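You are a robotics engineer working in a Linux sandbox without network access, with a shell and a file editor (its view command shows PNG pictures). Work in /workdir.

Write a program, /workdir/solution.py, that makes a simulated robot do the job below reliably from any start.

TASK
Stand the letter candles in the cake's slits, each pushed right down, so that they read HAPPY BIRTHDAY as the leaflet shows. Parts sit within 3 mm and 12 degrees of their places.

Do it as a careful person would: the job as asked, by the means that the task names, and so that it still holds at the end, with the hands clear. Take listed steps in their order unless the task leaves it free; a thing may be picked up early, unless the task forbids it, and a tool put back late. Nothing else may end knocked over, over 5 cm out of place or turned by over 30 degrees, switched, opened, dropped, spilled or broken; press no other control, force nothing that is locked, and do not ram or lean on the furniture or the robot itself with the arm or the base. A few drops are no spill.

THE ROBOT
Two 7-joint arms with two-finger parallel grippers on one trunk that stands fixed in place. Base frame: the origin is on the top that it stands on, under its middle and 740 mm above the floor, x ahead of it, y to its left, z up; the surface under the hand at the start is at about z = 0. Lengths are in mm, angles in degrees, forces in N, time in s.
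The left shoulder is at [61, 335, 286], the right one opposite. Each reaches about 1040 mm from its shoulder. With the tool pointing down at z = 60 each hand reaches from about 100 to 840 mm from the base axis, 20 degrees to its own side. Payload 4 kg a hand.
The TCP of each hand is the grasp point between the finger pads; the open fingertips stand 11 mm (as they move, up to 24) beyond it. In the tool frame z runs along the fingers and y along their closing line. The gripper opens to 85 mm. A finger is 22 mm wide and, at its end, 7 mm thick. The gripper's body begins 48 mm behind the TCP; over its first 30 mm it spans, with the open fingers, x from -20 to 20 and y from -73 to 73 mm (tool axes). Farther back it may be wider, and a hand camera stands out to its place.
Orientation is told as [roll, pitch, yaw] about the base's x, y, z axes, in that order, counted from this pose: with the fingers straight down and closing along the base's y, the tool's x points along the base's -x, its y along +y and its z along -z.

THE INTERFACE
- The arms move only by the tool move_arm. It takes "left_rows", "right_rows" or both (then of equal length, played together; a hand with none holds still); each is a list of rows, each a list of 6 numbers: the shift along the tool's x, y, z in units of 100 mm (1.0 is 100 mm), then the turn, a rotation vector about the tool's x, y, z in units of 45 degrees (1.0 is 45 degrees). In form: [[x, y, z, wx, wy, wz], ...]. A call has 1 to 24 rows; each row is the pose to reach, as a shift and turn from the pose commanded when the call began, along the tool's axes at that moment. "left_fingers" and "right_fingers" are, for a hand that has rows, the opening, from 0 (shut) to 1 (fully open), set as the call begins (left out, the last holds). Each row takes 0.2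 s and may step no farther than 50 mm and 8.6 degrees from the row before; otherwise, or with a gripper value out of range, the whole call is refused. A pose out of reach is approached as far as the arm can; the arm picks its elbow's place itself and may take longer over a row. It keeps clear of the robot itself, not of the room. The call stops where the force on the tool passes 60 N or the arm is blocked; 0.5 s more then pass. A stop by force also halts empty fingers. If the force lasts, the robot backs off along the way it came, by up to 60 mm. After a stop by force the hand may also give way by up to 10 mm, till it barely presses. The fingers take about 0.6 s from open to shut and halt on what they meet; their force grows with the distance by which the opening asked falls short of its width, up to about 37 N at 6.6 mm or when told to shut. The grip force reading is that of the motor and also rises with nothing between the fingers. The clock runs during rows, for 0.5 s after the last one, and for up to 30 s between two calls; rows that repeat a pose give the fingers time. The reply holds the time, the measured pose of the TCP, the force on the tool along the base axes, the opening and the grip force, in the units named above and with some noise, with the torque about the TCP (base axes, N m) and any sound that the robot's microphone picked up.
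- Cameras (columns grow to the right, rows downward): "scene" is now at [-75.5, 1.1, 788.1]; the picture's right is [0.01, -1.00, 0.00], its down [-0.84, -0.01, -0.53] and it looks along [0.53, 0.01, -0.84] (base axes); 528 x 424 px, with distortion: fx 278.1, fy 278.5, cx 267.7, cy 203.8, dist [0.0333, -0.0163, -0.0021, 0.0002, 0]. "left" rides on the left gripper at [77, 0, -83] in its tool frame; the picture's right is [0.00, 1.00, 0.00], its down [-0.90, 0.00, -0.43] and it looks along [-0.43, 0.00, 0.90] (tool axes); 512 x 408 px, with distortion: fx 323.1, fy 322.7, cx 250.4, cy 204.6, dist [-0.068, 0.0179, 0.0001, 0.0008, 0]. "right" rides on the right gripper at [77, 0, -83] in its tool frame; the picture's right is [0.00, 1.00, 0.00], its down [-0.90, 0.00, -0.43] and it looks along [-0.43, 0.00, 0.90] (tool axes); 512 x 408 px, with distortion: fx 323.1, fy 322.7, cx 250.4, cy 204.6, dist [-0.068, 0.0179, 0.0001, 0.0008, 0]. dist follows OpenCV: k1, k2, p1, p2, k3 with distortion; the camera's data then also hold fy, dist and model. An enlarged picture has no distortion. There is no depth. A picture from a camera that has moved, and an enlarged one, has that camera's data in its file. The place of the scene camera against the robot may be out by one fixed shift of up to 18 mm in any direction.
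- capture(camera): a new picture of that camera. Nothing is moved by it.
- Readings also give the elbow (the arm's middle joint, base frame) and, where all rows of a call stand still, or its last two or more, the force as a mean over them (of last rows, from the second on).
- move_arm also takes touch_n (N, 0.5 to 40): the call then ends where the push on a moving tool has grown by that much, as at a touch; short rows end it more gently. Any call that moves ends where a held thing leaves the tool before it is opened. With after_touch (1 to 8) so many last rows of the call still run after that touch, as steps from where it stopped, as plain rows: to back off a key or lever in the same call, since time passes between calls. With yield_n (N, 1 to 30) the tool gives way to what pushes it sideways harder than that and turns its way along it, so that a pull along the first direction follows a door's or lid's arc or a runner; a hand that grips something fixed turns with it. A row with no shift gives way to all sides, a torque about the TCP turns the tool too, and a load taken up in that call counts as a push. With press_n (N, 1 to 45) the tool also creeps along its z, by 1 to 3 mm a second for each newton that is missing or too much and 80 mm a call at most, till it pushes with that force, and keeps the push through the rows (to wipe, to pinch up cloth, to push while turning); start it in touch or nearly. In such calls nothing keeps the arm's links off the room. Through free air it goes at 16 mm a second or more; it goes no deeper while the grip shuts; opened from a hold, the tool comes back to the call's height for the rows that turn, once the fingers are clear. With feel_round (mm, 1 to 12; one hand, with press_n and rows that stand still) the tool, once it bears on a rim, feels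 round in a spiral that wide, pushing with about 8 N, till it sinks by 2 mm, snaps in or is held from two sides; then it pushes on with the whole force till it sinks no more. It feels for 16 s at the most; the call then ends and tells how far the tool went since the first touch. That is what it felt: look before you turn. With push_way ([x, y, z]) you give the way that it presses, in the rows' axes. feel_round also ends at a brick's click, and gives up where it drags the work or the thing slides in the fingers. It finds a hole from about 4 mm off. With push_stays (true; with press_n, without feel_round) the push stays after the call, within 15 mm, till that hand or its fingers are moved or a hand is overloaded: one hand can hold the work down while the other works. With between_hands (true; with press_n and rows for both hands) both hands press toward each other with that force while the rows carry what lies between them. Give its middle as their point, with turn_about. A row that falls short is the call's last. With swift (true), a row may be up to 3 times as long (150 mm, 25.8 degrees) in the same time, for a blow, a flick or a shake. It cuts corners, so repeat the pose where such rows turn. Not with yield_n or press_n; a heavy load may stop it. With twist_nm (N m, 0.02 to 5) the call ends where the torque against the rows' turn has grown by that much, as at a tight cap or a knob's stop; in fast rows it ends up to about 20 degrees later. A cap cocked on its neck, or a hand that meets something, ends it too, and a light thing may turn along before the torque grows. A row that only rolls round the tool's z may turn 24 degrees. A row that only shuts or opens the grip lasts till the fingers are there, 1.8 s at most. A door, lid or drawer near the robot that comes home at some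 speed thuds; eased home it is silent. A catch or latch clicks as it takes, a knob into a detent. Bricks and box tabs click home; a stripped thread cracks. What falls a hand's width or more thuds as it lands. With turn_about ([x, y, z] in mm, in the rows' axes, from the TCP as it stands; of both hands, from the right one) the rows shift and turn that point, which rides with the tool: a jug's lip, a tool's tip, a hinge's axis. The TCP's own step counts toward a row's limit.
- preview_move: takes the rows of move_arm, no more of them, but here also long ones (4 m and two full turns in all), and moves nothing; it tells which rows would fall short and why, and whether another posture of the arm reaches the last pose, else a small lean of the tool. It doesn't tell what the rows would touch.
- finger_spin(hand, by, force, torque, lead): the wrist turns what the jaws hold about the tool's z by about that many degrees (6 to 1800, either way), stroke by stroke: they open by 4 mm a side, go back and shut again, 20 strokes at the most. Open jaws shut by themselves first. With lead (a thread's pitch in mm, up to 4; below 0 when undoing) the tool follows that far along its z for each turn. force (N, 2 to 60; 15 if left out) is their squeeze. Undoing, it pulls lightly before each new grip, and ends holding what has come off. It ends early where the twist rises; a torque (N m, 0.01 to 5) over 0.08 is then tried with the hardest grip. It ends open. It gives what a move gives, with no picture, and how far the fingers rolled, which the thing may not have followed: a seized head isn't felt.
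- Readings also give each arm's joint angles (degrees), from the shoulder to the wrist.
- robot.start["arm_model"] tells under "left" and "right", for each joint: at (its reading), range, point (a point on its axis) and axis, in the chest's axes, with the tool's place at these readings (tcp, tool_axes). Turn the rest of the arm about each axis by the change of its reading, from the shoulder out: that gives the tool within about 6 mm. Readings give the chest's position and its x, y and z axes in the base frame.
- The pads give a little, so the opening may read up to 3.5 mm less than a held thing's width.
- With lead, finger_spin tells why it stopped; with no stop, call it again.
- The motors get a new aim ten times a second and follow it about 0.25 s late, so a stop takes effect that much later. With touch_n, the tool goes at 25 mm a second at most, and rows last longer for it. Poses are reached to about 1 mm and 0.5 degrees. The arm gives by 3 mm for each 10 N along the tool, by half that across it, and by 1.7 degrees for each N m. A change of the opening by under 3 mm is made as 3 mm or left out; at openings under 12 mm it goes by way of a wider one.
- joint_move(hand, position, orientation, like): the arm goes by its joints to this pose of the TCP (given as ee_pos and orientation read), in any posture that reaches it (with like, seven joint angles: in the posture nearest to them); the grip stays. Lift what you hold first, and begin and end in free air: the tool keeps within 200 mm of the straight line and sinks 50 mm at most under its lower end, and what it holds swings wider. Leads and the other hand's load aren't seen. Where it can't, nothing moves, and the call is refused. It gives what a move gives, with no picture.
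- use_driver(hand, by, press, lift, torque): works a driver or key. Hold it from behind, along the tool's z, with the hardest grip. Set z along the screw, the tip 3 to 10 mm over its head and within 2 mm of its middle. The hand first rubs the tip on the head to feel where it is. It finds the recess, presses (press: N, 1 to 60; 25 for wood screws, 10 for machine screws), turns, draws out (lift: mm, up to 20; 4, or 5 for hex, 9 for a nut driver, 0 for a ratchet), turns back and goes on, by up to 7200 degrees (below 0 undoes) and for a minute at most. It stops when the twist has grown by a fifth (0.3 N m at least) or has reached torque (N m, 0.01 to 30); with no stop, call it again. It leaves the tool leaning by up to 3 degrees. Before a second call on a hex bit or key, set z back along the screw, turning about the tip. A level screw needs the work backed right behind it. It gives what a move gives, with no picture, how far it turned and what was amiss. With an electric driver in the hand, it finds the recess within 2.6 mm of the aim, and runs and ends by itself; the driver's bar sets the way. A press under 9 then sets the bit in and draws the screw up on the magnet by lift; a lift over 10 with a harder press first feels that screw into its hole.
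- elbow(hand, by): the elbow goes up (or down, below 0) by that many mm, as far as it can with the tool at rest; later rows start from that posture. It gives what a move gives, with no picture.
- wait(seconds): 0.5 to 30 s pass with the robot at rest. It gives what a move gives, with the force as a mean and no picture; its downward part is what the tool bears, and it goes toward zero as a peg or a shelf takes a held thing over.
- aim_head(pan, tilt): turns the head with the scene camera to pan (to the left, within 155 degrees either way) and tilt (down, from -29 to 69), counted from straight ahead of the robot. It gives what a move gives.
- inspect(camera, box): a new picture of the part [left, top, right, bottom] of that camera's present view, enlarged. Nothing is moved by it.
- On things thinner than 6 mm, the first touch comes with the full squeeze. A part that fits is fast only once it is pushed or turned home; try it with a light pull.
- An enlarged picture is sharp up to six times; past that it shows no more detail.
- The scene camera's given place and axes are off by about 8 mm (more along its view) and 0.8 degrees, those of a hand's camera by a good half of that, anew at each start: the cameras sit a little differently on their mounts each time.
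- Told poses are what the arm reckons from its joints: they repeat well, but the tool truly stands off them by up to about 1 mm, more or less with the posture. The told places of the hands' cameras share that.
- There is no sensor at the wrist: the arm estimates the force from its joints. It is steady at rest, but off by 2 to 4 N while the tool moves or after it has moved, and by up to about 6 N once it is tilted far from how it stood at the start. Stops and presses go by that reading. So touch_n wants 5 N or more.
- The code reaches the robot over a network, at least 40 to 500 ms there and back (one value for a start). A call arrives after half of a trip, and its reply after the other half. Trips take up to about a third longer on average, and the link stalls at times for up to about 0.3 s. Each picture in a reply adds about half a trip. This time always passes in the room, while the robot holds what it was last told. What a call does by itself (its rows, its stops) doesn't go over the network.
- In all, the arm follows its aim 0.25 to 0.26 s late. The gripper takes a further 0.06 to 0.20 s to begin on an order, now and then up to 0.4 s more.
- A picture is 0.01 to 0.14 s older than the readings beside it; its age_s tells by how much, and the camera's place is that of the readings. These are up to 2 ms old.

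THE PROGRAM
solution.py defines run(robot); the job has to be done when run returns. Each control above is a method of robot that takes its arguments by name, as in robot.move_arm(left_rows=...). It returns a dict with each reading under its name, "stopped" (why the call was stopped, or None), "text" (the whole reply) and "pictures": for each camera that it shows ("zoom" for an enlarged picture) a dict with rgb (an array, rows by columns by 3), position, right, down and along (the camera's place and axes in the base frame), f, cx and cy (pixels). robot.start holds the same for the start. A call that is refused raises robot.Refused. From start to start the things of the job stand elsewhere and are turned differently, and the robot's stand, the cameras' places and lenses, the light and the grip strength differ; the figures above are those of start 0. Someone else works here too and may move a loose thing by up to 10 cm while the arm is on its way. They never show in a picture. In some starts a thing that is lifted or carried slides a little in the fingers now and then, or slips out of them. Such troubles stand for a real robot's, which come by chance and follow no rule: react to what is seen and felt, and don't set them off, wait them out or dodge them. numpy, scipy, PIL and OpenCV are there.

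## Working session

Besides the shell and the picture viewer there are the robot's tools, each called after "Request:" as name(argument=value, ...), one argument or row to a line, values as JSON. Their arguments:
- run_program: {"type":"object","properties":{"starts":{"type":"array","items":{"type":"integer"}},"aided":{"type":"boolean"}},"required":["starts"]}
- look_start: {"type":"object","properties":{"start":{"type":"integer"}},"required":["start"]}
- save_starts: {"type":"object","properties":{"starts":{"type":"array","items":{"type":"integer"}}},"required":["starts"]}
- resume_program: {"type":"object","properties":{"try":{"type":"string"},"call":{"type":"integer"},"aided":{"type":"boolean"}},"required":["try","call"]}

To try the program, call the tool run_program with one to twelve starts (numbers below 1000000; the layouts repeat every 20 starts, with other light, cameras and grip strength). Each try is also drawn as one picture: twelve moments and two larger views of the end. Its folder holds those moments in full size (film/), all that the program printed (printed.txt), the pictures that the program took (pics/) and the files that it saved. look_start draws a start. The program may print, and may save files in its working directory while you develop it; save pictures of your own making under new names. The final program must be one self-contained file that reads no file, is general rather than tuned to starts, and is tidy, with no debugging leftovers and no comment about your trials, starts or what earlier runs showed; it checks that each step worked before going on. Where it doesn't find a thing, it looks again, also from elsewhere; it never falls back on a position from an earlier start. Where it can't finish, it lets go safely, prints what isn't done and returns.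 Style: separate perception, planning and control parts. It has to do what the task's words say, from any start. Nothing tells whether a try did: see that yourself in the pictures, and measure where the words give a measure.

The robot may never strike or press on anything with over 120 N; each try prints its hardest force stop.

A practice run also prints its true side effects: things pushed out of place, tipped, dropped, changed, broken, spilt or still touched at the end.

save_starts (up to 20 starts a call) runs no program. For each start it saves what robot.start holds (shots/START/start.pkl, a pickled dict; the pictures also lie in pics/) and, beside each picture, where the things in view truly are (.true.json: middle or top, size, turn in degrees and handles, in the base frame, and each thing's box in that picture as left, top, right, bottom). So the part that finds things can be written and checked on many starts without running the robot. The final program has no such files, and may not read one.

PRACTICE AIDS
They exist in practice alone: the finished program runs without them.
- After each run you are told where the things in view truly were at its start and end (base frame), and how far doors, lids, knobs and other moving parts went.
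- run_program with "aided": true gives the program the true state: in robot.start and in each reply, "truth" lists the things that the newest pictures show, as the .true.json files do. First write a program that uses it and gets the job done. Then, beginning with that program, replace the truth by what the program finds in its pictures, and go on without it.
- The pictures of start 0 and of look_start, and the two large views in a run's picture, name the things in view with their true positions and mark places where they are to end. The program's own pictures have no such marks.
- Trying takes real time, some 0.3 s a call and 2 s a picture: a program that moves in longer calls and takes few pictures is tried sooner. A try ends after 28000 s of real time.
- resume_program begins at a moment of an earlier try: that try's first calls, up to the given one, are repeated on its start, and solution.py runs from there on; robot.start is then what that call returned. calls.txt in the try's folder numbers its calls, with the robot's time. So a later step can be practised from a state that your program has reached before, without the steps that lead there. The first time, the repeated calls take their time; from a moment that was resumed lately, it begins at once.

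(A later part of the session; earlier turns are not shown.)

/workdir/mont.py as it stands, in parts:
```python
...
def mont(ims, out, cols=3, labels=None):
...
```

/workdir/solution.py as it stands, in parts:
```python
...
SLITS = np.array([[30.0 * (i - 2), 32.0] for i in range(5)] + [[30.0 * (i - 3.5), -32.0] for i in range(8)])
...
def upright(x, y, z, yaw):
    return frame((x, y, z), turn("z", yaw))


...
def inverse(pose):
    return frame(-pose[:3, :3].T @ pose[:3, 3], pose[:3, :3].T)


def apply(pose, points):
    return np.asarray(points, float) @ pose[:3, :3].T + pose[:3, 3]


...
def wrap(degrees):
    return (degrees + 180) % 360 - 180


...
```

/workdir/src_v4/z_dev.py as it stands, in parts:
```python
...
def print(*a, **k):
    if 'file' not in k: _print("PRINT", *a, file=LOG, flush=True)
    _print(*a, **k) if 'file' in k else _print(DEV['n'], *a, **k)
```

Request:
run_program(
  starts=[500,501,503,507,508,510,512,513,516,518,519,522],
)

```text
start 500: the program ran to its end; ended at 606 s after 371 calls; force stops 0; side effects: none; picture: runs/030_start500/film.png
truly, at the start (base frame, mm): birthday cake middle [407.0, -11.0, 34.0], turned -85.0 degrees; red letter candle middle [387.0, 341.0, 34.0], turned -92.0 degrees; yellow letter candle middle [386.0, 297.0, 34.0], turned -92.0 degrees; pink letter candle middle [384.0, 253.0, 34.0], turned -92.0 degrees; green letter candle middle [383.0, 209.0, 34.0], turned -92.0 degrees; red letter candle middle [307.0, 343.0, 34.0], turned -92.0 degrees; blue letter candle middle [306.0, 299.0, 34.0], turned -92.0 degrees; orange letter candle middle [304.0, 256.0, 34.0], turned -92.0 degrees; yellow letter candle middle [393.0, -268.0, 34.0], turned -102.0 degrees; white letter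 candle middle [384.0, -312.0, 34.0], turned -102.0 degrees; purple letter candle middle [375.0, -355.0, 34.0], turned -102.0 degrees; orange letter candle middle [366.0, -398.0, 34.0], turned -102.0 degrees; teal letter candle middle [315.0, -252.0, 34.0], turned -102.0 degrees; green letter candle middle [306.0, -295.0, 34.0], turned -102.0 degrees; icing leaflet middle [637.0, -253.0, 133.0], turned -90.0 degrees; candle leaflet middle [637.0, 207.0, 133.0], turned -90.0 degrees
truly, at the end (base frame, mm): birthday cake middle [407.0, -11.0, 34.0], turned -85.0 degrees; red letter candle middle [433.0, 51.0, 70.0], turned -85.0 degrees; yellow letter candle middle [438.0, -9.0, 70.0], turned -84.0 degrees; pink letter candle middle [371.0, 30.0, 70.0], turned -84.0 degrees; green letter candle middle [444.0, -68.0, 70.0], turned -85.0 degrees; red letter candle middle [376.0, -29.0, 70.0], turned -84.0 degrees; blue letter candle middle [365.0, 90.0, 70.0], turned -85.0 degrees; orange letter candle middle [382.0, -89.0, 70.0], turned -84.0 degrees; yellow letter candle middle [441.0, -38.0, 70.0], turned -84.0 degrees; white letter candle middle [379.0, -59.0, 70.0], turned -84.0 degrees; purple letter candle middle [368.0, 60.0, 70.0], turned -85.0 degrees; orange letter candle middle [436.0, 22.0, 70.0], turned -85.0 degrees; teal letter candle middle [374.0, 1.0, 70.0], turned -84.0 degrees; green letter candle middle [385.0, -119.0, 70.0], turned -85.0 degrees; red tea towel middle [367.0, 496.0, 23.0], its own corners [[250.0, 566.0, 35.0], [275.0, 414.0, 53.0], [469.0, 424.0, 39.0], [486.0, 561.0, 16.0]], 21% lying open; teal t-shirt middle [429.0, -655.0, 35.0], its own corners (two of the hem, then the upper outer ends) [[510.0, -659.0, 2.0], [434.0,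 -678.0, 1.0], [413.0, -556.0, 1.0], [490.0, -728.0, 3.0]], the middle of its top edge [337.0, -602.0, 2.0], 17% lying open
All candles are seated: HAPPY BIRTHDAY.

start 501: the program ran to its end; ended at 678 s after 364 calls; force stops 0; side effects: none; picture: runs/030_start501/film.png
truly, at the start (base frame, mm): birthday cake middle [314.0, 20.0, 34.0], turned -179.0 degrees; red letter candle middle [385.0, 373.0, 34.0], turned -101.0 degrees; yellow letter candle middle [376.0, 329.0, 34.0], turned -101.0 degrees; pink letter candle middle [368.0, 286.0, 34.0], turned -101.0 degrees; green letter candle middle [360.0, 243.0, 34.0], turned -101.0 degrees; red letter candle middle [306.0, 387.0, 34.0], turned -101.0 degrees; blue letter candle middle [298.0, 344.0, 34.0], turned -101.0 degrees; orange letter candle middle [290.0, 301.0, 34.0], turned -101.0 degrees; yellow letter candle middle [363.0, -219.0, 34.0], turned -90.0 degrees; white letter candle middle [363.0, -264.0, 34.0], turned -90.0 degrees; purple letter candle middle [363.0, -308.0, 34.0], turned -90.0 degrees; orange letter candle middle [363.0, -352.0, 34.0], turned -90.0 degrees; teal letter candle middle [283.0, -219.0, 34.0], turned -90.0 degrees; green letter candle middle [283.0, -263.0, 34.0], turned -90.0 degrees; candle leaflet middle [631.0, 257.0, 133.0], turned -89.0 degrees; beech candle block middle [333.0, 315.0, 14.0], turned -101.0 degrees
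truly, at the end (base frame, mm): birthday cake middle [314.0, 20.0, 34.0], turned -179.0 degrees; red letter candle middle [374.0, -11.0, 70.0], turned -179.0 degrees; yellow letter candle middle [314.0, -12.0, 70.0], turned -179.0 degrees; pink letter candle middle [358.0, 53.0, 70.0], turned -179.0 degrees; green letter candle middle [254.0, -13.0, 70.0], turned -179.0 degrees; red letter candle middle [298.0, 52.0, 70.0], turned -179.0 degrees; blue letter candle middle [418.0, 54.0, 70.0], turned -179.0 degrees; orange letter candle middle [238.0, 50.0, 70.0], turned -179.0 degrees; yellow letter candle middle [284.0, -13.0, 70.0], turned -179.0 degrees; white letter candle middle [268.0, 51.0, 70.0], turned -179.0 degrees; purple letter candle middle [388.0, 53.0, 70.0], turned -179.0 degrees; orange letter candle middle [344.0, -12.0, 70.0], turned -179.0 degrees; teal letter candle middle [328.0, 52.0, 70.0], turned -179.0 degrees; green letter candle middle [208.0, 50.0, 70.0], turned -179.0 degrees; red tea towel middle [367.0, 546.0, 23.0], its own corners [[250.0, 616.0, 35.0], [275.0, 464.0, 53.0], [469.0, 474.0, 39.0], [486.0, 611.0, 16.0]], 21% lying open; blue washing tub middle [368.0, 542.0, 33.0], turned -90.0 degrees
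All candles are seated: HAPPY BIRTHDAY.

start 503: the program ran to its end; ended at 739 s after 368 calls; force stops 0; side effects: none; picture: runs/030_start503/film.png
truly, at the start (base frame, mm): birthday cake middle [273.0, 23.0, 34.0], turned 73.0 degrees; red letter candle middle [283.0, 393.0, 34.0], turned -89.0 degrees; yellow letter candle middle [283.0, 349.0, 34.0], turned -89.0 degrees; pink letter candle middle [284.0, 304.0, 34.0], turned -89.0 degrees; green letter candle middle [285.0, 261.0, 34.0], turned -89.0 degrees; red letter candle middle [203.0, 391.0, 34.0], turned -89.0 degrees; blue letter candle middle [203.0, 347.0, 34.0], turned -89.0 degrees; orange letter candle middle [204.0, 303.0, 34.0], turned -89.0 degrees; yellow letter candle middle [259.0, -223.0, 34.0], turned -77.0 degrees; white letter candle middle [269.0, -266.0, 34.0], turned -77.0 degrees; purple letter candle middle [280.0, -309.0, 34.0], turned -77.0 degrees; orange letter candle middle [290.0, -352.0, 34.0], turned -77.0 degrees; teal letter candle middle [181.0, -242.0, 34.0], turned -77.0 degrees; green letter candle middle [192.0, -285.0, 34.0], turned -77.0 degrees; candle leaflet middle [534.0, 261.0, 133.0], turned -89.0 degrees; icing leaflet middle [537.0, -203.0, 133.0], turned -90.0 degrees
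truly, at the end (base frame, mm): birthday cake middle [273.0, 23.0, 34.0], turned 73.0 degrees; red letter candle middle [225.0, -26.0, 70.0], turned 73.0 degrees; yellow letter candle middle [251.0, 60.0, 70.0], turned 74.0 degrees; pink letter candle middle [291.0, -29.0, 70.0], turned 74.0 degrees; green letter candle middle [260.0, 89.0, 70.0], turned 73.0 degrees; red letter candle middle [308.0, 28.0, 70.0], turned 73.0 degrees; blue letter candle middle [274.0, -87.0, 70.0], turned 74.0 degrees; orange letter candle middle [325.0, 86.0, 70.0], turned 74.0 degrees; yellow letter candle middle [242.0, 32.0, 70.0], turned 73.0 degrees; white letter candle middle [316.0, 57.0, 70.0], turned 73.0 degrees; purple letter candle middle [282.0, -58.0, 70.0], turned 74.0 degrees; orange letter candle middle [234.0, 3.0, 70.0], turned 74.0 degrees; teal letter candle middle [299.0, 0.0, 70.0], turned 74.0 degrees; green letter candle middle [333.0, 114.0, 70.0], turned 73.0 degrees; teal t-shirt middle [329.0, -605.0, 35.0], its own corners (two of the hem, then the upper outer ends) [[410.0, -609.0, 2.0], [334.0, -628.0, 1.0], [313.0, -507.0, 1.0], [390.0, -678.0, 3.0]], the middle of its top edge [237.0, -552.0, 2.0], 17% lying open; red tea towel middle [267.0, 546.0, 23.0], its own corners [[150.0, 616.0, 35.0], [175.0, 464.0, 53.0], [369.0, 474.0, 39.0], [386.0, 611.0, 16.0]], 21% lying open
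All candles are seated: HAPPY BIRTHDAY.

start 507: the program ran to its end; ended at 675 s after 371 calls; force stops 0; side effects: none; picture: runs/030_start507/film.png
truly, at the start (base frame, mm): birthday cake middle [338.0, 2.0, 34.0], turned -91.0 degrees; red letter candle middle [333.0, 341.0, 34.0], turned -91.0 degrees; yellow letter candle middle [332.0, 298.0, 34.0], turned -91.0 degrees; pink letter candle middle [332.0, 253.0, 34.0], turned -91.0 degrees; green letter candle middle [331.0, 209.0, 34.0], turned -91.0 degrees; red letter candle middle [253.0, 343.0, 34.0], turned -91.0 degrees; blue letter candle middle [252.0, 299.0, 34.0], turned -91.0 degrees; orange letter candle middle [252.0, 255.0, 34.0], turned -91.0 degrees; yellow letter candle middle [318.0, -246.0, 34.0], turned -92.0 degrees; white letter candle middle [317.0, -290.0, 34.0], turned -92.0 degrees; purple letter candle middle [315.0, -334.0, 34.0], turned -92.0 degrees; orange letter candle middle [313.0, -378.0, 34.0], turned -92.0 degrees; teal letter candle middle [238.0, -243.0, 34.0], turned -92.0 degrees; green letter candle middle [237.0, -287.0, 34.0], turned -92.0 degrees; candle leaflet middle [579.0, 210.0, 133.0], turned -88.0 degrees; beech candle block middle [292.0, 276.0, 14.0], turned -91.0 degrees
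truly, at the end (base frame, mm): birthday cake middle [338.0, 2.0, 34.0], turned -91.0 degrees; red letter candle middle [371.0, 62.0, 70.0], turned -91.0 degrees; yellow letter candle middle [370.0, 2.0, 70.0], turned -91.0 degrees; pink letter candle middle [307.0, 47.0, 70.0], turned -91.0 degrees; green letter candle middle [369.0, -58.0, 70.0], turned -91.0 degrees; red letter candle middle [306.0, -12.0, 70.0], turned -91.0 degrees; blue letter candle middle [308.0, 108.0, 70.0], turned -91.0 degrees; orange letter candle middle [305.0, -72.0, 70.0], turned -91.0 degrees; yellow letter candle middle [370.0, -28.0, 70.0], turned -91.0 degrees; white letter candle middle [305.0, -42.0, 70.0], turned -91.0 degrees; purple letter candle middle [308.0, 78.0, 70.0], turned -91.0 degrees; orange letter candle middle [370.0, 32.0, 70.0], turned -91.0 degrees; teal letter candle middle [307.0, 18.0, 70.0], turned -91.0 degrees; green letter candle middle [304.0, -102.0, 70.0], turned -91.0 degrees; teal t-shirt middle [379.0, -655.0, 35.0], its own corners (two of the hem, then the upper outer ends) [[460.0, -659.0, 2.0], [384.0, -678.0, 1.0], [363.0, -556.0, 1.0], [440.0, -728.0, 3.0]], the middle of its top edge [287.0, -602.0, 2.0], 17% lying open; red tea towel middle [317.0, 496.0, 23.0], its own corners [[200.0, 566.0, 35.0], [225.0, 414.0, 53.0], [419.0, 424.0, 39.0], [436.0, 561.0, 16.0]], 21% lying open
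All candles are seated: HAPPY BIRTHDAY.

start 508: the program ran to its end; ended at 613 s after 366 calls; force stops 0; side effects: none; picture: runs/030_start508/film.png
truly, at the start (base frame, mm): birthday cake middle [256.0, -73.0, 34.0], turned -73.0 degrees; red letter candle middle [288.0, 293.0, 34.0], turned -90.0 degrees; yellow letter candle middle [288.0, 249.0, 34.0], turned -90.0 degrees; pink letter candle middle [288.0, 205.0, 34.0], turned -90.0 degrees; green letter candle middle [288.0, 161.0, 34.0], turned -90.0 degrees; red letter candle middle [208.0, 293.0, 34.0], turned -90.0 degrees; blue letter candle middle [208.0, 249.0, 34.0], turned -90.0 degrees; orange letter candle middle [208.0, 205.0, 34.0], turned -90.0 degrees; yellow letter candle middle [265.0, -319.0, 34.0], turned -87.0 degrees; white letter candle middle [268.0, -363.0, 34.0], turned -87.0 degrees; purple letter candle middle [270.0, -407.0, 34.0], turned -87.0 degrees; orange letter candle middle [273.0, -451.0, 34.0], turned -87.0 degrees; teal letter candle middle [185.0, -324.0, 34.0], turned -87.0 degrees; green letter candle middle [188.0, -368.0, 34.0], turned -87.0 degrees; icing leaflet middle [537.0, -303.0, 133.0], turned -90.0 degrees; candle leaflet middle [517.0, 145.0, 133.0], turned -91.0 degrees
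truly, at the end (base frame, mm): birthday cake middle [256.0, -73.0, 34.0], turned -73.0 degrees; red letter candle middle [269.0, -6.0, 70.0], turned -73.0 degrees; yellow letter candle middle [287.0, -63.0, 70.0], turned -73.0 degrees; pink letter candle middle [212.0, -40.0, 70.0], turned -73.0 degrees; green letter candle middle [304.0, -121.0, 70.0], turned -73.0 degrees; red letter candle middle [230.0, -97.0, 70.0], turned -72.0 degrees; blue letter candle middle [195.0, 18.0, 70.0], turned -73.0 degrees; orange letter candle middle [248.0, -154.0, 70.0], turned -73.0 degrees; yellow letter candle middle [296.0, -92.0, 70.0], turned -73.0 degrees; white letter candle middle [239.0, -126.0, 70.0], turned -73.0 degrees; purple letter candle middle [204.0, -11.0, 70.0], turned -73.0 degrees; orange letter candle middle [278.0, -35.0, 70.0], turned -73.0 degrees; teal letter candle middle [221.0, -68.0, 70.0], turned -73.0 degrees; green letter candle middle [257.0, -183.0, 70.0], turned -73.0 degrees; teal t-shirt middle [329.0, -705.0, 35.0], its own corners (two of the hem, then the upper outer ends) [[410.0, -709.0, 2.0], [334.0, -728.0, 1.0], [313.0, -607.0, 1.0], [390.0, -778.0, 3.0]], the middle of its top edge [237.0, -652.0, 2.0], 17% lying open; red tea towel middle [267.0, 446.0, 23.0], its own corners [[150.0, 516.0, 35.0], [175.0, 364.0, 53.0], [369.0, 374.0, 39.0], [386.0, 511.0, 16.0]], 21% lying open
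All candles are seated: HAPPY BIRTHDAY.

start 510: the program ran to its end; ended at 601 s after 360 calls; force stops 0; side effects: none; picture: runs/030_start510/film.png
truly, at the start (base frame, mm): birthday cake middle [220.0, -79.0, 34.0], turned -82.0 degrees; red letter candle middle [276.0, 280.0, 34.0], turned -92.0 degrees; yellow letter candle middle [275.0, 237.0, 34.0], turned -92.0 degrees; pink letter candle middle [274.0, 192.0, 34.0], turned -92.0 degrees; red letter candle middle [196.0, 282.0, 34.0], turned -92.0 degrees; blue letter candle middle [195.0, 238.0, 34.0], turned -92.0 degrees; orange letter candle middle [194.0, 194.0, 34.0], turned -92.0 degrees; yellow letter candle middle [283.0, -322.0, 34.0], turned -97.0 degrees; white letter candle middle [278.0, -366.0, 34.0], turned -97.0 degrees; purple letter candle middle [273.0, -409.0, 34.0], turned -97.0 degrees; orange letter candle middle [267.0, -453.0, 34.0], turned -97.0 degrees; teal letter candle middle [204.0, -312.0, 34.0], turned -97.0 degrees; icing leaflet middle [537.0, -303.0, 133.0], turned -90.0 degrees; candle leaflet middle [517.0, 182.0, 133.0], turned -88.0 degrees; light switch rocker middle [634.0, 320.0, 453.0], turned to 7.0 degrees (shut -7.0, open 7.0); beech candle block middle [235.0, 215.0, 14.0], turned -92.0 degrees
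truly, at the end (base frame, mm): birthday cake middle [219.0, -79.0, 34.0], turned -82.0 degrees; red letter candle middle [243.0, -15.0, 70.0], turned -82.0 degrees; yellow letter candle middle [251.0, -74.0, 70.0], turned -82.0 degrees; pink letter candle middle [182.0, -40.0, 70.0], turned -82.0 degrees; green letter candle middle [259.0, -134.0, 70.0], turned -82.0 degrees; red letter candle middle [190.0, -99.0, 70.0], turned -82.0 degrees; blue letter candle middle [173.0, 20.0, 70.0], turned -82.0 degrees; orange letter candle middle [198.0, -158.0, 70.0], turned -82.0 degrees; yellow letter candle middle [255.0, -104.0, 70.0], turned -82.0 degrees; white letter candle middle [194.0, -128.0, 70.0], turned -82.0 degrees; purple letter candle middle [177.0, -9.0, 70.0], turned -83.0 degrees; orange letter candle middle [247.0, -45.0, 70.0], turned -82.0 degrees; teal letter candle middle [186.0, -69.0, 70.0], turned -82.0 degrees; green letter candle middle [202.0, -187.0, 70.0], turned -82.0 degrees; teal t-shirt middle [329.0, -705.0, 35.0], its own corners (two of the hem, then the upper outer ends) [[410.0, -709.0, 2.0], [334.0, -728.0, 1.0], [313.0, -607.0, 1.0], [390.0, -778.0, 3.0]], the middle of its top edge [237.0, -652.0, 2.0], 17% lying open; red tea towel middle [267.0, 446.0, 23.0], its own corners [[150.0, 516.0, 35.0], [175.0, 364.0, 53.0], [369.0, 374.0, 39.0], [386.0, 511.0, 16.0]], 21% lying open
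truly, parts that move: light switch rocker turns from -7 (shut) to 7 (open) degrees: 7 at the start, 7 to 7 on the way, 7 at the end
All candles are seated: HAPPY BIRTHDAY.

start 512: the program ran to its end; ended at 600 s after 374 calls; force stops 0; side effects: none; picture: runs/030_start512/film.png
truly, at the start (base frame, mm): birthday cake middle [335.0, -27.0, 34.0], turned -102.0 degrees; red letter candle middle [336.0, 360.0, 34.0], turned -87.0 degrees; yellow letter candle middle [338.0, 317.0, 34.0], turned -87.0 degrees; pink letter candle middle [341.0, 272.0, 34.0], turned -87.0 degrees; green letter candle middle [344.0, 229.0, 34.0], turned -87.0 degrees; red letter candle middle [256.0, 356.0, 34.0], turned -87.0 degrees; blue letter candle middle [259.0, 312.0, 34.0], turned -87.0 degrees; orange letter candle middle [261.0, 268.0, 34.0], turned -87.0 degrees; yellow letter candle middle [310.0, -276.0, 34.0], turned -74.0 degrees; white letter candle middle [322.0, -318.0, 34.0], turned -74.0 degrees; purple letter candle middle [334.0, -361.0, 34.0], turned -74.0 degrees; orange letter candle middle [346.0, -403.0, 34.0], turned -74.0 degrees; teal letter candle middle [233.0, -298.0, 34.0], turned -74.0 degrees; green letter candle middle [245.0, -340.0, 34.0], turned -74.0 degrees; icing leaflet middle [587.0, -253.0, 133.0], turned -90.0 degrees; candle leaflet middle [587.0, 207.0, 133.0], turned -90.0 degrees
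truly, at the end (base frame, mm): birthday cake middle [335.0, -27.0, 34.0], turned -102.0 degrees; red letter candle middle [378.0, 25.0, 70.0], turned -102.0 degrees; yellow letter candle middle [366.0, -33.0, 70.0], turned -102.0 degrees; pink letter candle middle [313.0, 23.0, 70.0], turned -102.0 degrees; green letter candle middle [354.0, -92.0, 70.0], turned -102.0 degrees; red letter candle middle [300.0, -35.0, 70.0], turned -102.0 degrees; blue letter candle middle [325.0, 82.0, 70.0], turned -102.0 degrees; orange letter candle middle [288.0, -94.0, 70.0], turned -102.0 degrees; yellow letter candle middle [360.0, -62.0, 70.0], turned -101.0 degrees; white letter candle middle [295.0, -65.0, 70.0], turned -102.0 degrees; purple letter candle middle [319.0, 53.0, 70.0], turned -102.0 degrees; orange letter candle middle [372.0, -4.0, 70.0], turned -102.0 degrees; teal letter candle middle [307.0, -5.0, 70.0], turned -102.0 degrees; green letter candle middle [282.0, -123.0, 70.0], turned -102.0 degrees; teal t-shirt middle [379.0, -655.0, 35.0], its own corners (two of the hem, then the upper outer ends) [[460.0, -659.0, 2.0], [384.0, -678.0, 1.0], [363.0, -556.0, 1.0], [440.0, -728.0, 3.0]], the middle of its top edge [287.0, -602.0, 2.0], 17% lying open; red tea towel middle [317.0, 496.0, 23.0], its own corners [[200.0, 566.0, 35.0], [225.0, 414.0, 53.0], [419.0, 424.0, 39.0], [436.0, 561.0, 16.0]], 21% lying open
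All candles are seated: HAPPY BIRTHDAY.

start 513: the program ran to its end; ended at 639 s after 369 calls; force stops 0; side effects: none; picture: runs/030_start513/film.png
truly, at the start (base frame, mm): birthday cake middle [296.0, 13.0, 34.0], turned -91.0 degrees; red letter candle middle [281.0, 393.0, 34.0], turned -84.0 degrees; yellow letter candle middle [286.0, 350.0, 34.0], turned -84.0 degrees; pink letter candle middle [291.0, 305.0, 34.0], turned -84.0 degrees; green letter candle middle [296.0, 262.0, 34.0], turned -84.0 degrees; red letter candle middle [202.0, 384.0, 34.0], turned -84.0 degrees; blue letter candle middle [206.0, 341.0, 34.0], turned -84.0 degrees; orange letter candle middle [211.0, 297.0, 34.0], turned -84.0 degrees; yellow letter candle middle [256.0, -219.0, 34.0], turned -86.0 degrees; white letter candle middle [259.0, -263.0, 34.0], turned -86.0 degrees; purple letter candle middle [262.0, -307.0, 34.0], turned -86.0 degrees; orange letter candle middle [266.0, -351.0, 34.0], turned -86.0 degrees; teal letter candle middle [176.0, -225.0, 34.0], turned -86.0 degrees; green letter candle middle [179.0, -269.0, 34.0], turned -86.0 degrees; candle leaflet middle [529.0, 248.0, 133.0], turned -89.0 degrees; icing leaflet middle [537.0, -203.0, 133.0], turned -90.0 degrees
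truly, at the end (base frame, mm): birthday cake middle [296.0, 13.0, 34.0], turned -91.0 degrees; red letter candle middle [328.0, 73.0, 70.0], turned -91.0 degrees; yellow letter candle middle [327.0, -17.0, 70.0], turned -91.0 degrees; pink letter candle middle [264.0, 58.0, 70.0], turned -91.0 degrees; green letter candle middle [327.0, -48.0, 70.0], turned -91.0 degrees; red letter candle middle [263.0, -2.0, 70.0], turned -91.0 degrees; blue letter candle middle [266.0, 118.0, 70.0], turned -91.0 degrees; orange letter candle middle [263.0, -61.0, 70.0], turned -91.0 degrees; yellow letter candle middle [327.0, 13.0, 70.0], turned -91.0 degrees; white letter candle middle [263.0, -31.0, 70.0], turned -90.0 degrees; purple letter candle middle [265.0, 89.0, 70.0], turned -91.0 degrees; orange letter candle middle [328.0, 43.0, 70.0], turned -91.0 degrees; teal letter candle middle [264.0, 29.0, 70.0], turned -91.0 degrees; green letter candle middle [263.0, -91.0, 70.0], turned -91.0 degrees; teal t-shirt middle [329.0, -605.0, 35.0], its own corners (two of the hem, then the upper outer ends) [[410.0, -609.0, 2.0], [334.0, -628.0, 1.0], [313.0, -507.0, 1.0], [390.0, -678.0, 3.0]], the middle of its top edge [237.0, -552.0, 2.0], 17% lying open; red tea towel middle [267.0, 546.0, 23.0], its own corners [[150.0, 616.0, 35.0], [175.0, 464.0, 53.0], [369.0, 474.0, 39.0], [386.0, 611.0, 16.0]], 21% lying open
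All candles are seated: HAPPY BIRTHDAY.

start 516: the program ran to its end; ended at 604 s after 372 calls; force stops 0; side effects: none; picture: runs/030_start516/film.png
truly, at the start (base frame, mm): birthday cake middle [393.0, 14.0, 34.0], turned -91.0 degrees; red letter candle middle [370.0, 386.0, 34.0], turned -84.0 degrees; yellow letter candle middle [375.0, 342.0, 34.0], turned -84.0 degrees; pink letter candle middle [380.0, 298.0, 34.0], turned -84.0 degrees; green letter candle middle [385.0, 255.0, 34.0], turned -84.0 degrees; red letter candle middle [291.0, 377.0, 34.0], turned -84.0 degrees; blue letter candle middle [296.0, 333.0, 34.0], turned -84.0 degrees; orange letter candle middle [300.0, 290.0, 34.0], turned -84.0 degrees; yellow letter candle middle [362.0, -205.0, 34.0], turned -73.0 degrees; white letter candle middle [375.0, -247.0, 34.0], turned -73.0 degrees; purple letter candle middle [388.0, -289.0, 34.0], turned -73.0 degrees; orange letter candle middle [401.0, -331.0, 34.0], turned -73.0 degrees; teal letter candle middle [286.0, -228.0, 34.0], turned -73.0 degrees; green letter candle middle [298.0, -271.0, 34.0], turned -73.0 degrees; candle leaflet middle [627.0, 238.0, 133.0], turned -89.0 degrees; icing leaflet middle [637.0, -203.0, 133.0], turned -90.0 degrees
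truly, at the end (base frame, mm): birthday cake middle [393.0, 14.0, 34.0], turned -91.0 degrees; red letter candle middle [426.0, 73.0, 70.0], turned -91.0 degrees; yellow letter candle middle [425.0, 13.0, 70.0], turned -91.0 degrees; pink letter candle middle [361.0, 59.0, 70.0], turned -91.0 degrees; green letter candle middle [423.0, -47.0, 70.0], turned -91.0 degrees; red letter candle middle [361.0, -1.0, 70.0], turned -91.0 degrees; blue letter candle middle [363.0, 119.0, 70.0], turned -91.0 degrees; orange letter candle middle [425.0, 43.0, 70.0], turned -91.0 degrees; yellow letter candle middle [424.0, -17.0, 70.0], turned -91.0 degrees; white letter candle middle [360.0, -31.0, 70.0], turned -91.0 degrees; purple letter candle middle [362.0, 89.0, 70.0], turned -92.0 degrees; orange letter candle middle [359.0, -61.0, 70.0], turned -91.0 degrees; teal letter candle middle [361.0, 29.0, 70.0], turned -91.0 degrees; green letter candle middle [359.0, -91.0, 70.0], turned -91.0 degrees; red tea towel middle [367.0, 546.0, 23.0], its own corners [[250.0, 616.0, 35.0], [275.0, 464.0, 53.0], [469.0, 474.0, 39.0], [486.0, 611.0, 16.0]], 21% lying open; blue washing tub middle [368.0, 542.0, 33.0], turned -90.0 degrees
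All candles are seated: HAPPY BIRTHDAY.

start 518: the program ran to its end; ended at 688 s after 362 calls; force stops 0; side effects: none; picture: runs/030_start518/film.png
truly, at the start (base frame, mm): birthday cake middle [289.0, -93.0, 34.0], turned -178.0 degrees; red letter candle middle [369.0, 239.0, 34.0], turned -88.0 degrees; yellow letter candle middle [370.0, 195.0, 34.0], turned -88.0 degrees; pink letter candle middle [371.0, 150.0, 34.0], turned -88.0 degrees; green letter candle middle [372.0, 107.0, 34.0], turned -88.0 degrees; red letter candle middle [289.0, 236.0, 34.0], turned -88.0 degrees; blue letter candle middle [290.0, 192.0, 34.0], turned -88.0 degrees; orange letter candle middle [291.0, 148.0, 34.0], turned -88.0 degrees; yellow letter candle middle [369.0, -355.0, 34.0], turned -88.0 degrees; white letter candle middle [370.0, -399.0, 34.0], turned -88.0 degrees; purple letter candle middle [372.0, -443.0, 34.0], turned -88.0 degrees; orange letter candle middle [374.0, -487.0, 34.0], turned -88.0 degrees; teal letter candle middle [289.0, -358.0, 34.0], turned -88.0 degrees; green letter candle middle [290.0, -402.0, 34.0], turned -88.0 degrees; walnut candle block middle [331.0, -422.0, 14.0], turned -88.0 degrees; icing leaflet middle [637.0, -353.0, 133.0], turned -90.0 degrees
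truly, at the end (base frame, mm): birthday cake middle [288.0, -93.0, 34.0], turned -178.0 degrees; red letter candle middle [349.0, -123.0, 70.0], turned -178.0 degrees; yellow letter candle middle [289.0, -125.0, 70.0], turned -178.0 degrees; pink letter candle middle [332.0, -59.0, 70.0], turned -178.0 degrees; green letter candle middle [229.0, -127.0, 70.0], turned -178.0 degrees; red letter candle middle [273.0, -61.0, 70.0], turned -178.0 degrees; blue letter candle middle [392.0, -57.0, 70.0], turned -178.0 degrees; orange letter candle middle [319.0, -124.0, 70.0], turned -178.0 degrees; yellow letter candle middle [259.0, -126.0, 70.0], turned -178.0 degrees; white letter candle middle [242.0, -62.0, 70.0], turned -178.0 degrees; purple letter candle middle [362.0, -58.0, 70.0], turned -178.0 degrees; orange letter candle middle [212.0, -64.0, 70.0], turned -178.0 degrees; teal letter candle middle [302.0, -60.0, 70.0], turned -178.0 degrees; green letter candle middle [182.0, -64.0, 70.0], turned -178.0 degrees; teal t-shirt middle [430.0, -755.0, 35.0], its own corners (two of the hem, then the upper outer ends) [[510.0, -759.0, 2.0], [434.0, -778.0, 1.0], [413.0, -656.0, 1.0], [490.0, -828.0, 3.0]], the middle of its top edge [337.0, -702.0, 2.0], 17% lying open; walnut candle block middle [329.0, -422.0, 14.0], turned -87.0 degrees
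All candles are seated: HAPPY BIRTHDAY.

start 519: the program ran to its end; ended at 795 s after 368 calls; force stops 0; side effects: none; picture: runs/030_start519/film.png
truly, at the start (base frame, mm): birthday cake middle [264.0, -100.0, 34.0], turned -91.0 degrees; red letter candle middle [282.0, 241.0, 34.0], turned -97.0 degrees; yellow letter candle middle [277.0, 198.0, 34.0], turned -97.0 degrees; pink letter candle middle [271.0, 154.0, 34.0], turned -97.0 degrees; green letter candle middle [266.0, 110.0, 34.0], turned -97.0 degrees; red letter candle middle [202.0, 251.0, 34.0], turned -97.0 degrees; blue letter candle middle [197.0, 207.0, 34.0], turned -97.0 degrees; orange letter candle middle [192.0, 163.0, 34.0], turned -97.0 degrees; yellow letter candle middle [271.0, -348.0, 34.0], turned -95.0 degrees; white letter candle middle [266.0, -392.0, 34.0], turned -95.0 degrees; purple letter candle middle [262.0, -436.0, 34.0], turned -95.0 degrees; orange letter candle middle [258.0, -480.0, 34.0], turned -95.0 degrees; teal letter candle middle [191.0, -341.0, 34.0], turned -95.0 degrees; green letter candle middle [187.0, -384.0, 34.0], turned -95.0 degrees; icing leaflet middle [537.0, -353.0, 133.0], turned -90.0 degrees; candle leaflet middle [510.0, 95.0, 133.0], turned -89.0 degrees
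truly, at the end (base frame, mm): birthday cake middle [264.0, -100.0, 34.0], turned -90.0 degrees; red letter candle middle [296.0, -40.0, 70.0], turned -90.0 degrees; yellow letter candle middle [295.0, -100.0, 70.0], turned -90.0 degrees; pink letter candle middle [232.0, -55.0, 70.0], turned -91.0 degrees; green letter candle middle [295.0, -160.0, 70.0], turned -90.0 degrees; red letter candle middle [231.0, -114.0, 70.0], turned -91.0 degrees; blue letter candle middle [232.0, 5.0, 70.0], turned -90.0 degrees; orange letter candle middle [231.0, -174.0, 70.0], turned -90.0 degrees; yellow letter candle middle [295.0, -130.0, 70.0], turned -90.0 degrees; white letter candle middle [231.0, -145.0, 70.0], turned -91.0 degrees; purple letter candle middle [232.0, -25.0, 70.0], turned -90.0 degrees; orange letter candle middle [296.0, -70.0, 70.0], turned -90.0 degrees; teal letter candle middle [231.0, -84.0, 70.0], turned -90.0 degrees; green letter candle middle [231.0, -205.0, 70.0], turned -91.0 degrees; teal t-shirt middle [330.0, -755.0, 35.0], its own corners (two of the hem, then the upper outer ends) [[410.0, -759.0, 2.0], [334.0, -778.0, 1.0], [313.0, -657.0, 1.0], [390.0, -828.0, 3.0]], the middle of its top edge [237.0, -702.0, 2.0], 17% lying open; walnut candle block middle [224.0, -411.0, 14.0], turned -96.0 degrees
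truly, parts that move: light switch rocker turns from -7 (shut) to 7 (open) degrees: 7 at the start, 7 to 7 on the way, 7 at the end
All candles are seated: HAPPY BIRTHDAY.

start 522: the program ran to its end; ended at 673 s after 365 calls; force stops 0; side effects: none; picture: runs/030_start522/film.png
truly, at the start (base frame, mm): birthday cake middle [354.0, -64.0, 34.0], turned -99.0 degrees; red letter candle middle [376.0, 292.0, 34.0], turned -94.0 degrees; yellow letter candle middle [373.0, 248.0, 34.0], turned -94.0 degrees; pink letter candle middle [369.0, 203.0, 34.0], turned -94.0 degrees; green letter candle middle [366.0, 160.0, 34.0], turned -94.0 degrees; red letter candle middle [296.0, 298.0, 34.0], turned -94.0 degrees; blue letter candle middle [293.0, 254.0, 34.0], turned -94.0 degrees; orange letter candle middle [290.0, 210.0, 34.0], turned -94.0 degrees; yellow letter candle middle [381.0, -333.0, 34.0], turned -92.0 degrees; white letter candle middle [379.0, -378.0, 34.0], turned -92.0 degrees; purple letter candle middle [378.0, -421.0, 34.0], turned -92.0 degrees; orange letter candle middle [376.0, -465.0, 34.0], turned -92.0 degrees; teal letter candle middle [301.0, -330.0, 34.0], turned -92.0 degrees; green letter candle middle [299.0, -374.0, 34.0], turned -92.0 degrees; candle leaflet middle [622.0, 165.0, 133.0], turned -91.0 degrees; beech candle block middle [331.0, 229.0, 14.0], turned -94.0 degrees
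truly, at the end (base frame, mm): birthday cake middle [354.0, -65.0, 34.0], turned -99.0 degrees; red letter candle middle [395.0, -10.0, 70.0], turned -99.0 degrees; yellow letter candle middle [385.0, -70.0, 70.0], turned -99.0 degrees; pink letter candle middle [329.0, -16.0, 70.0], turned -99.0 degrees; green letter candle middle [376.0, -129.0, 70.0], turned -99.0 degrees; red letter candle middle [319.0, -74.0, 70.0], turned -99.0 degrees; blue letter candle middle [338.0, 44.0, 70.0], turned -99.0 degrees; orange letter candle middle [390.0, -40.0, 70.0], turned -99.0 degrees; yellow letter candle middle [380.0, -99.0, 70.0], turned -99.0 degrees; white letter candle middle [315.0, -104.0, 70.0], turned -99.0 degrees; purple letter candle middle [334.0, 14.0, 70.0], turned -99.0 degrees; orange letter candle middle [310.0, -134.0, 70.0], turned -99.0 degrees; teal letter candle middle [324.0, -45.0, 70.0], turned -99.0 degrees; green letter candle middle [306.0, -164.0, 70.0], turned -99.0 degrees; teal t-shirt middle [429.0, -705.0, 35.0], its own corners (two of the hem, then the upper outer ends) [[510.0, -709.0, 2.0], [434.0, -728.0, 1.0], [413.0, -606.0, 1.0], [490.0, -778.0, 3.0]], the middle of its top edge [337.0, -652.0, 2.0], 17% lying open; red tea towel middle [367.0, 446.0, 23.0], its own corners [[250.0, 516.0, 35.0], [275.0, 364.0, 53.0], [469.0, 374.0, 39.0], [486.0, 511.0, 16.0]], 21% lying open
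All candles are seated: HAPPY BIRTHDAY.
```

```bash
cd /workdir; cat > t54.py <<'E'
from lib import *
L='HPRYHBAPDIATY'
E={500:((407,-11,-85),"433 51 -85,438 -9 -84,371 30 -84,444 -68 -85,376 -29 -84,365 90 -85,382 -89 -84,441 -38 -84,379 -59 -84,368 60 -85,436 22 -85,374 1 -84,385 -119 -85"),
501:((314,20,-179),"374 -11 -179,314 -12 -179,358 53 -179,254 -13 -179,298 52 -179,418 54 -179,238 50 -179,284 -13 -179,268 51 -179,388 53 -179,344 -12 -179,328 52 -179,208 50 -179"),
503:((273,23,73),"225 -26 73,251 60 74,291 -29 74,260 89 73,308 28 73,274 -87 74,325 86 74,242 32 73,316 57 73,282 -58 74,234 3 74,299 0 74,333 114 73"),
507:((338,2,-91),"371 62 -91,370 2 -91,307 47 -91,369 -58 -91,306 -12 -91,308 108 -91,305 -72 -91,370 -28 -91,305 -42 -91,308 78 -91,370 32 -91,307 18 -91,304 -102 -91"),
508:((256,-73,-73),"269 -6 -73,287 -63 -73,212 -40 -73,304 -121 -73,230 -97 -72,195 18 -73,248 -154 -73,296 -92 -73,239 -126 -73,204 -11 -73,278 -35 -73,221 -68 -73,257 -183 -73"),
510:((219,-79,-82),"243 -15 -82,251 -74 -82,182 -40 -82,259 -134 -82,190 -99 -82,173 20 -82,198 -158 -82,255 -104 -82,194 -128 -82,177 -9 -83,247 -45 -82,186 -69 -82,202 -187 -82"),
512:((335,-27,-102),"378 25 -102,366 -33 -102,313 23 -102,354 -92 -102,300 -35 -102,325 82 -102,288 -94 -102,360 -62 -101,295 -65 -102,319 53 -102,372 -4 -102,307 -5 -102,282 -123 -102"),
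513:((296,13,-91),"328 73 -91,327 -17 -91,264 58 -91,327 -48 -91,263 -2 -91,266 118 -91,263 -61 -91,327 13 -91,263 -31 -90,265 89 -91,328 43 -91,264 29 -91,263 -91 -91"),
516:((393,14,-91),"426 73 -91,425 13 -91,361 59 -91,423 -47 -91,361 -1 -91,363 119 -91,425 43 -91,424 -17 -91,360 -31 -91,362 89 -92,359 -61 -91,361 29 -91,359 -91 -91"),
518:((288,-93,-178),"349 -123 -178,289 -125 -178,332 -59 -178,229 -127 -178,273 -61 -178,392 -57 -178,319 -124 -178,259 -126 -178,242 -62 -178,362 -58 -178,212 -64 -178,302 -60 -178,182 -64 -178"),
519:((264,-100,-90),"296 -40 -90,295 -100 -90,232 -55 -91,295 -160 -90,231 -114 -91,232 5 -90,231 -174 -90,295 -130 -90,231 -145 -91,232 -25 -90,296 -70 -90,231 -84 -90,231 -205 -91"),
522:((354,-65,-99),"395 -10 -99,385 -70 -99,329 -16 -99,376 -129 -99,319 -74 -99,338 44 -99,390 -40 -99,380 -99 -99,315 -104 -99,334 14 -99,310 -134 -99,324 -45 -99,306 -164 -99")}
for s,(c,t) in E.items():
    P=np.array([x.split() for x in t.split(',')],float); loc=apply(inverse(upright(c[0],c[1],0,c[2])),np.c_[P[:,:2],0*P[:,0]])[:,:2]
    d=np.linalg.norm(loc[None]-SLITS[:,None],axis=2)
    print(s,''.join(L[k] for k in d.argmin(1)),'max off %.1f mm'%d.min(1).max(),'max turn',np.abs(wrap(P[:,2]-c[2])).max())
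ims=[];lab=[]
for s in E:
    f=sorted(glob.glob(f'runs/030_start{s}/pics/*_zoom.png'))[-1]; ims.append(cv2.resize(cv2.imread(f),(400,320))); lab.append(s)
mont(ims,'my/final.png',4,lab)
E
python t54.py; cmp solution.py runs/030_start500/solution.py && echo same
```

```text
500 HAPPYBIRTHDAY max off 1.3 mm max turn 1.0
501 HAPPYBIRTHDAY max off 0.8 mm max turn 0.0
503 HAPPYBIRTHDAY max off 1.3 mm max turn 1.0
507 HAPPYBIRTHDAY max off 0.9 mm max turn 0.0
508 HAPPYBIRTHDAY max off 0.9 mm max turn 1.0
510 HAPPYBIRTHDAY max off 1.5 mm max turn 1.0
512 HAPPYBIRTHDAY max off 1.0 mm max turn 1.0
513 HAPPYBIRTHDAY max off 1.2 mm max turn 1.0
516 HAPPYBIRTHDAY max off 1.0 mm max turn 1.0
518 HAPPYBIRTHDAY max off 1.2 mm max turn 0.0
519 HAPPYBIRTHDAY max off 1.4 mm max turn 1.0
522 HAPPYBIRTHDAY max off 1.3 mm max turn 0.0
same
```

View /workdir/my/final.png

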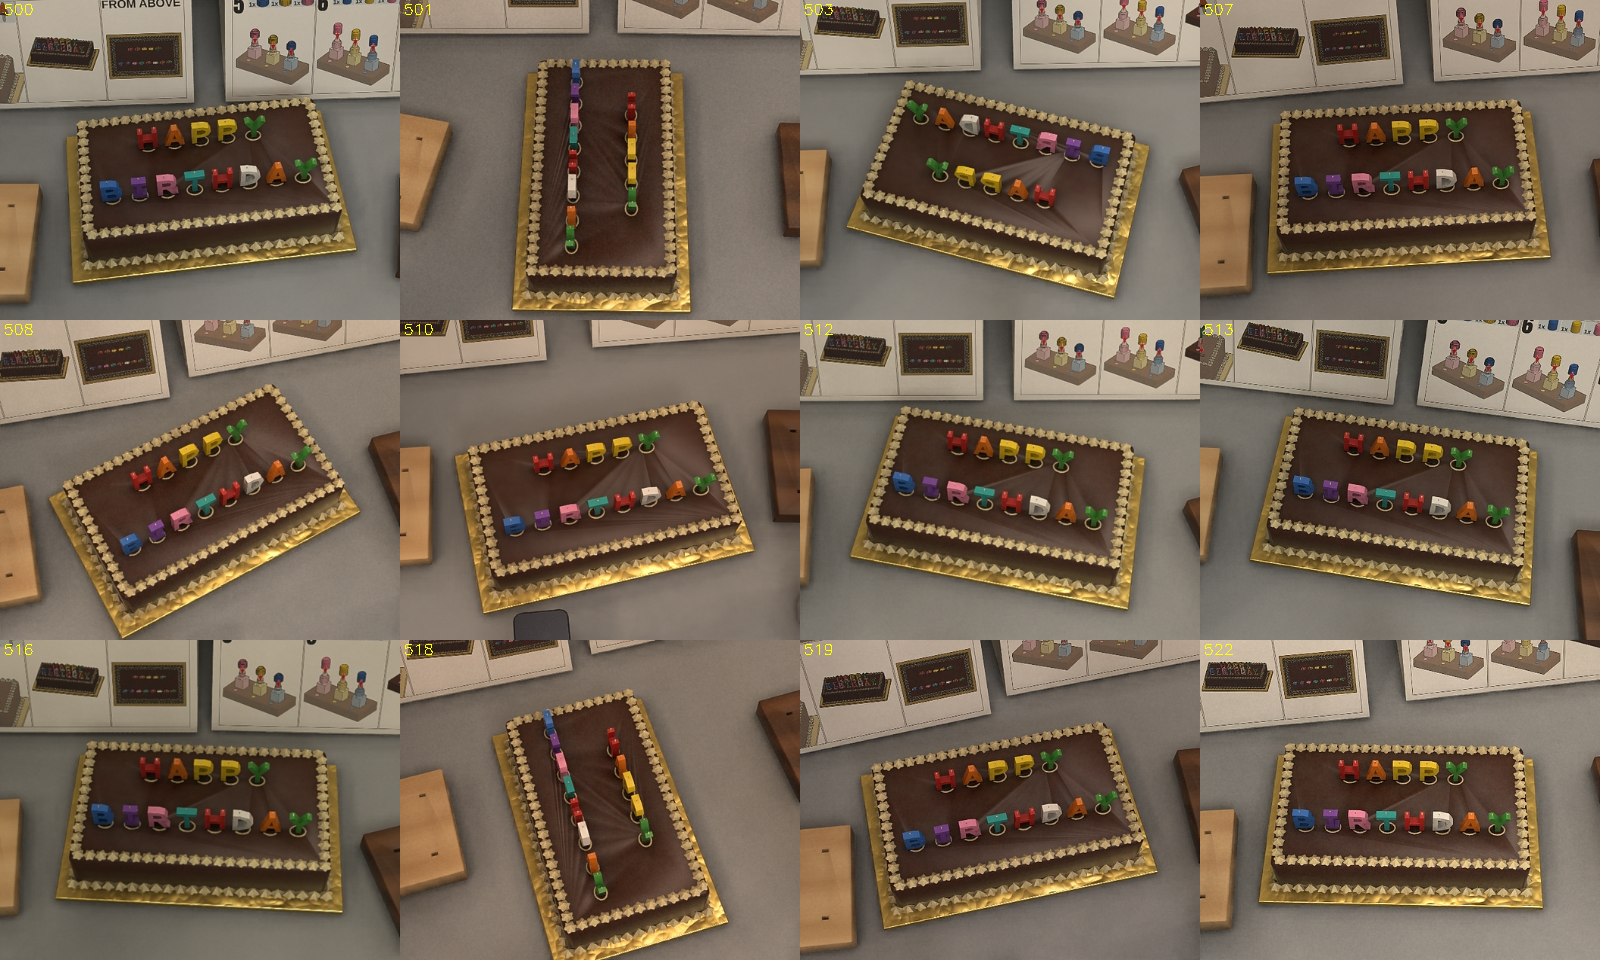

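View /workdir/runs/030_start503/film.png

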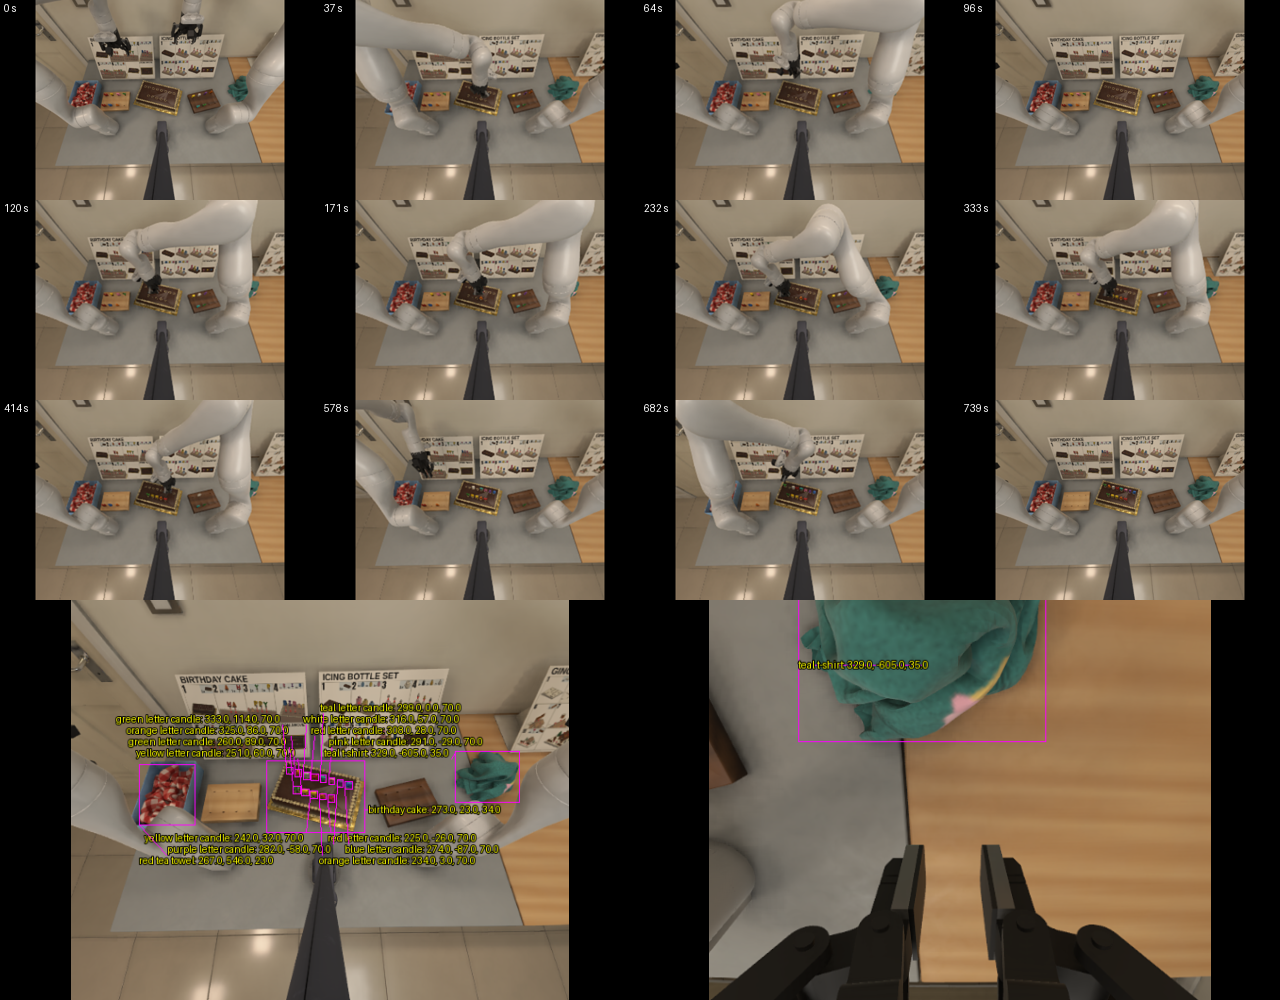

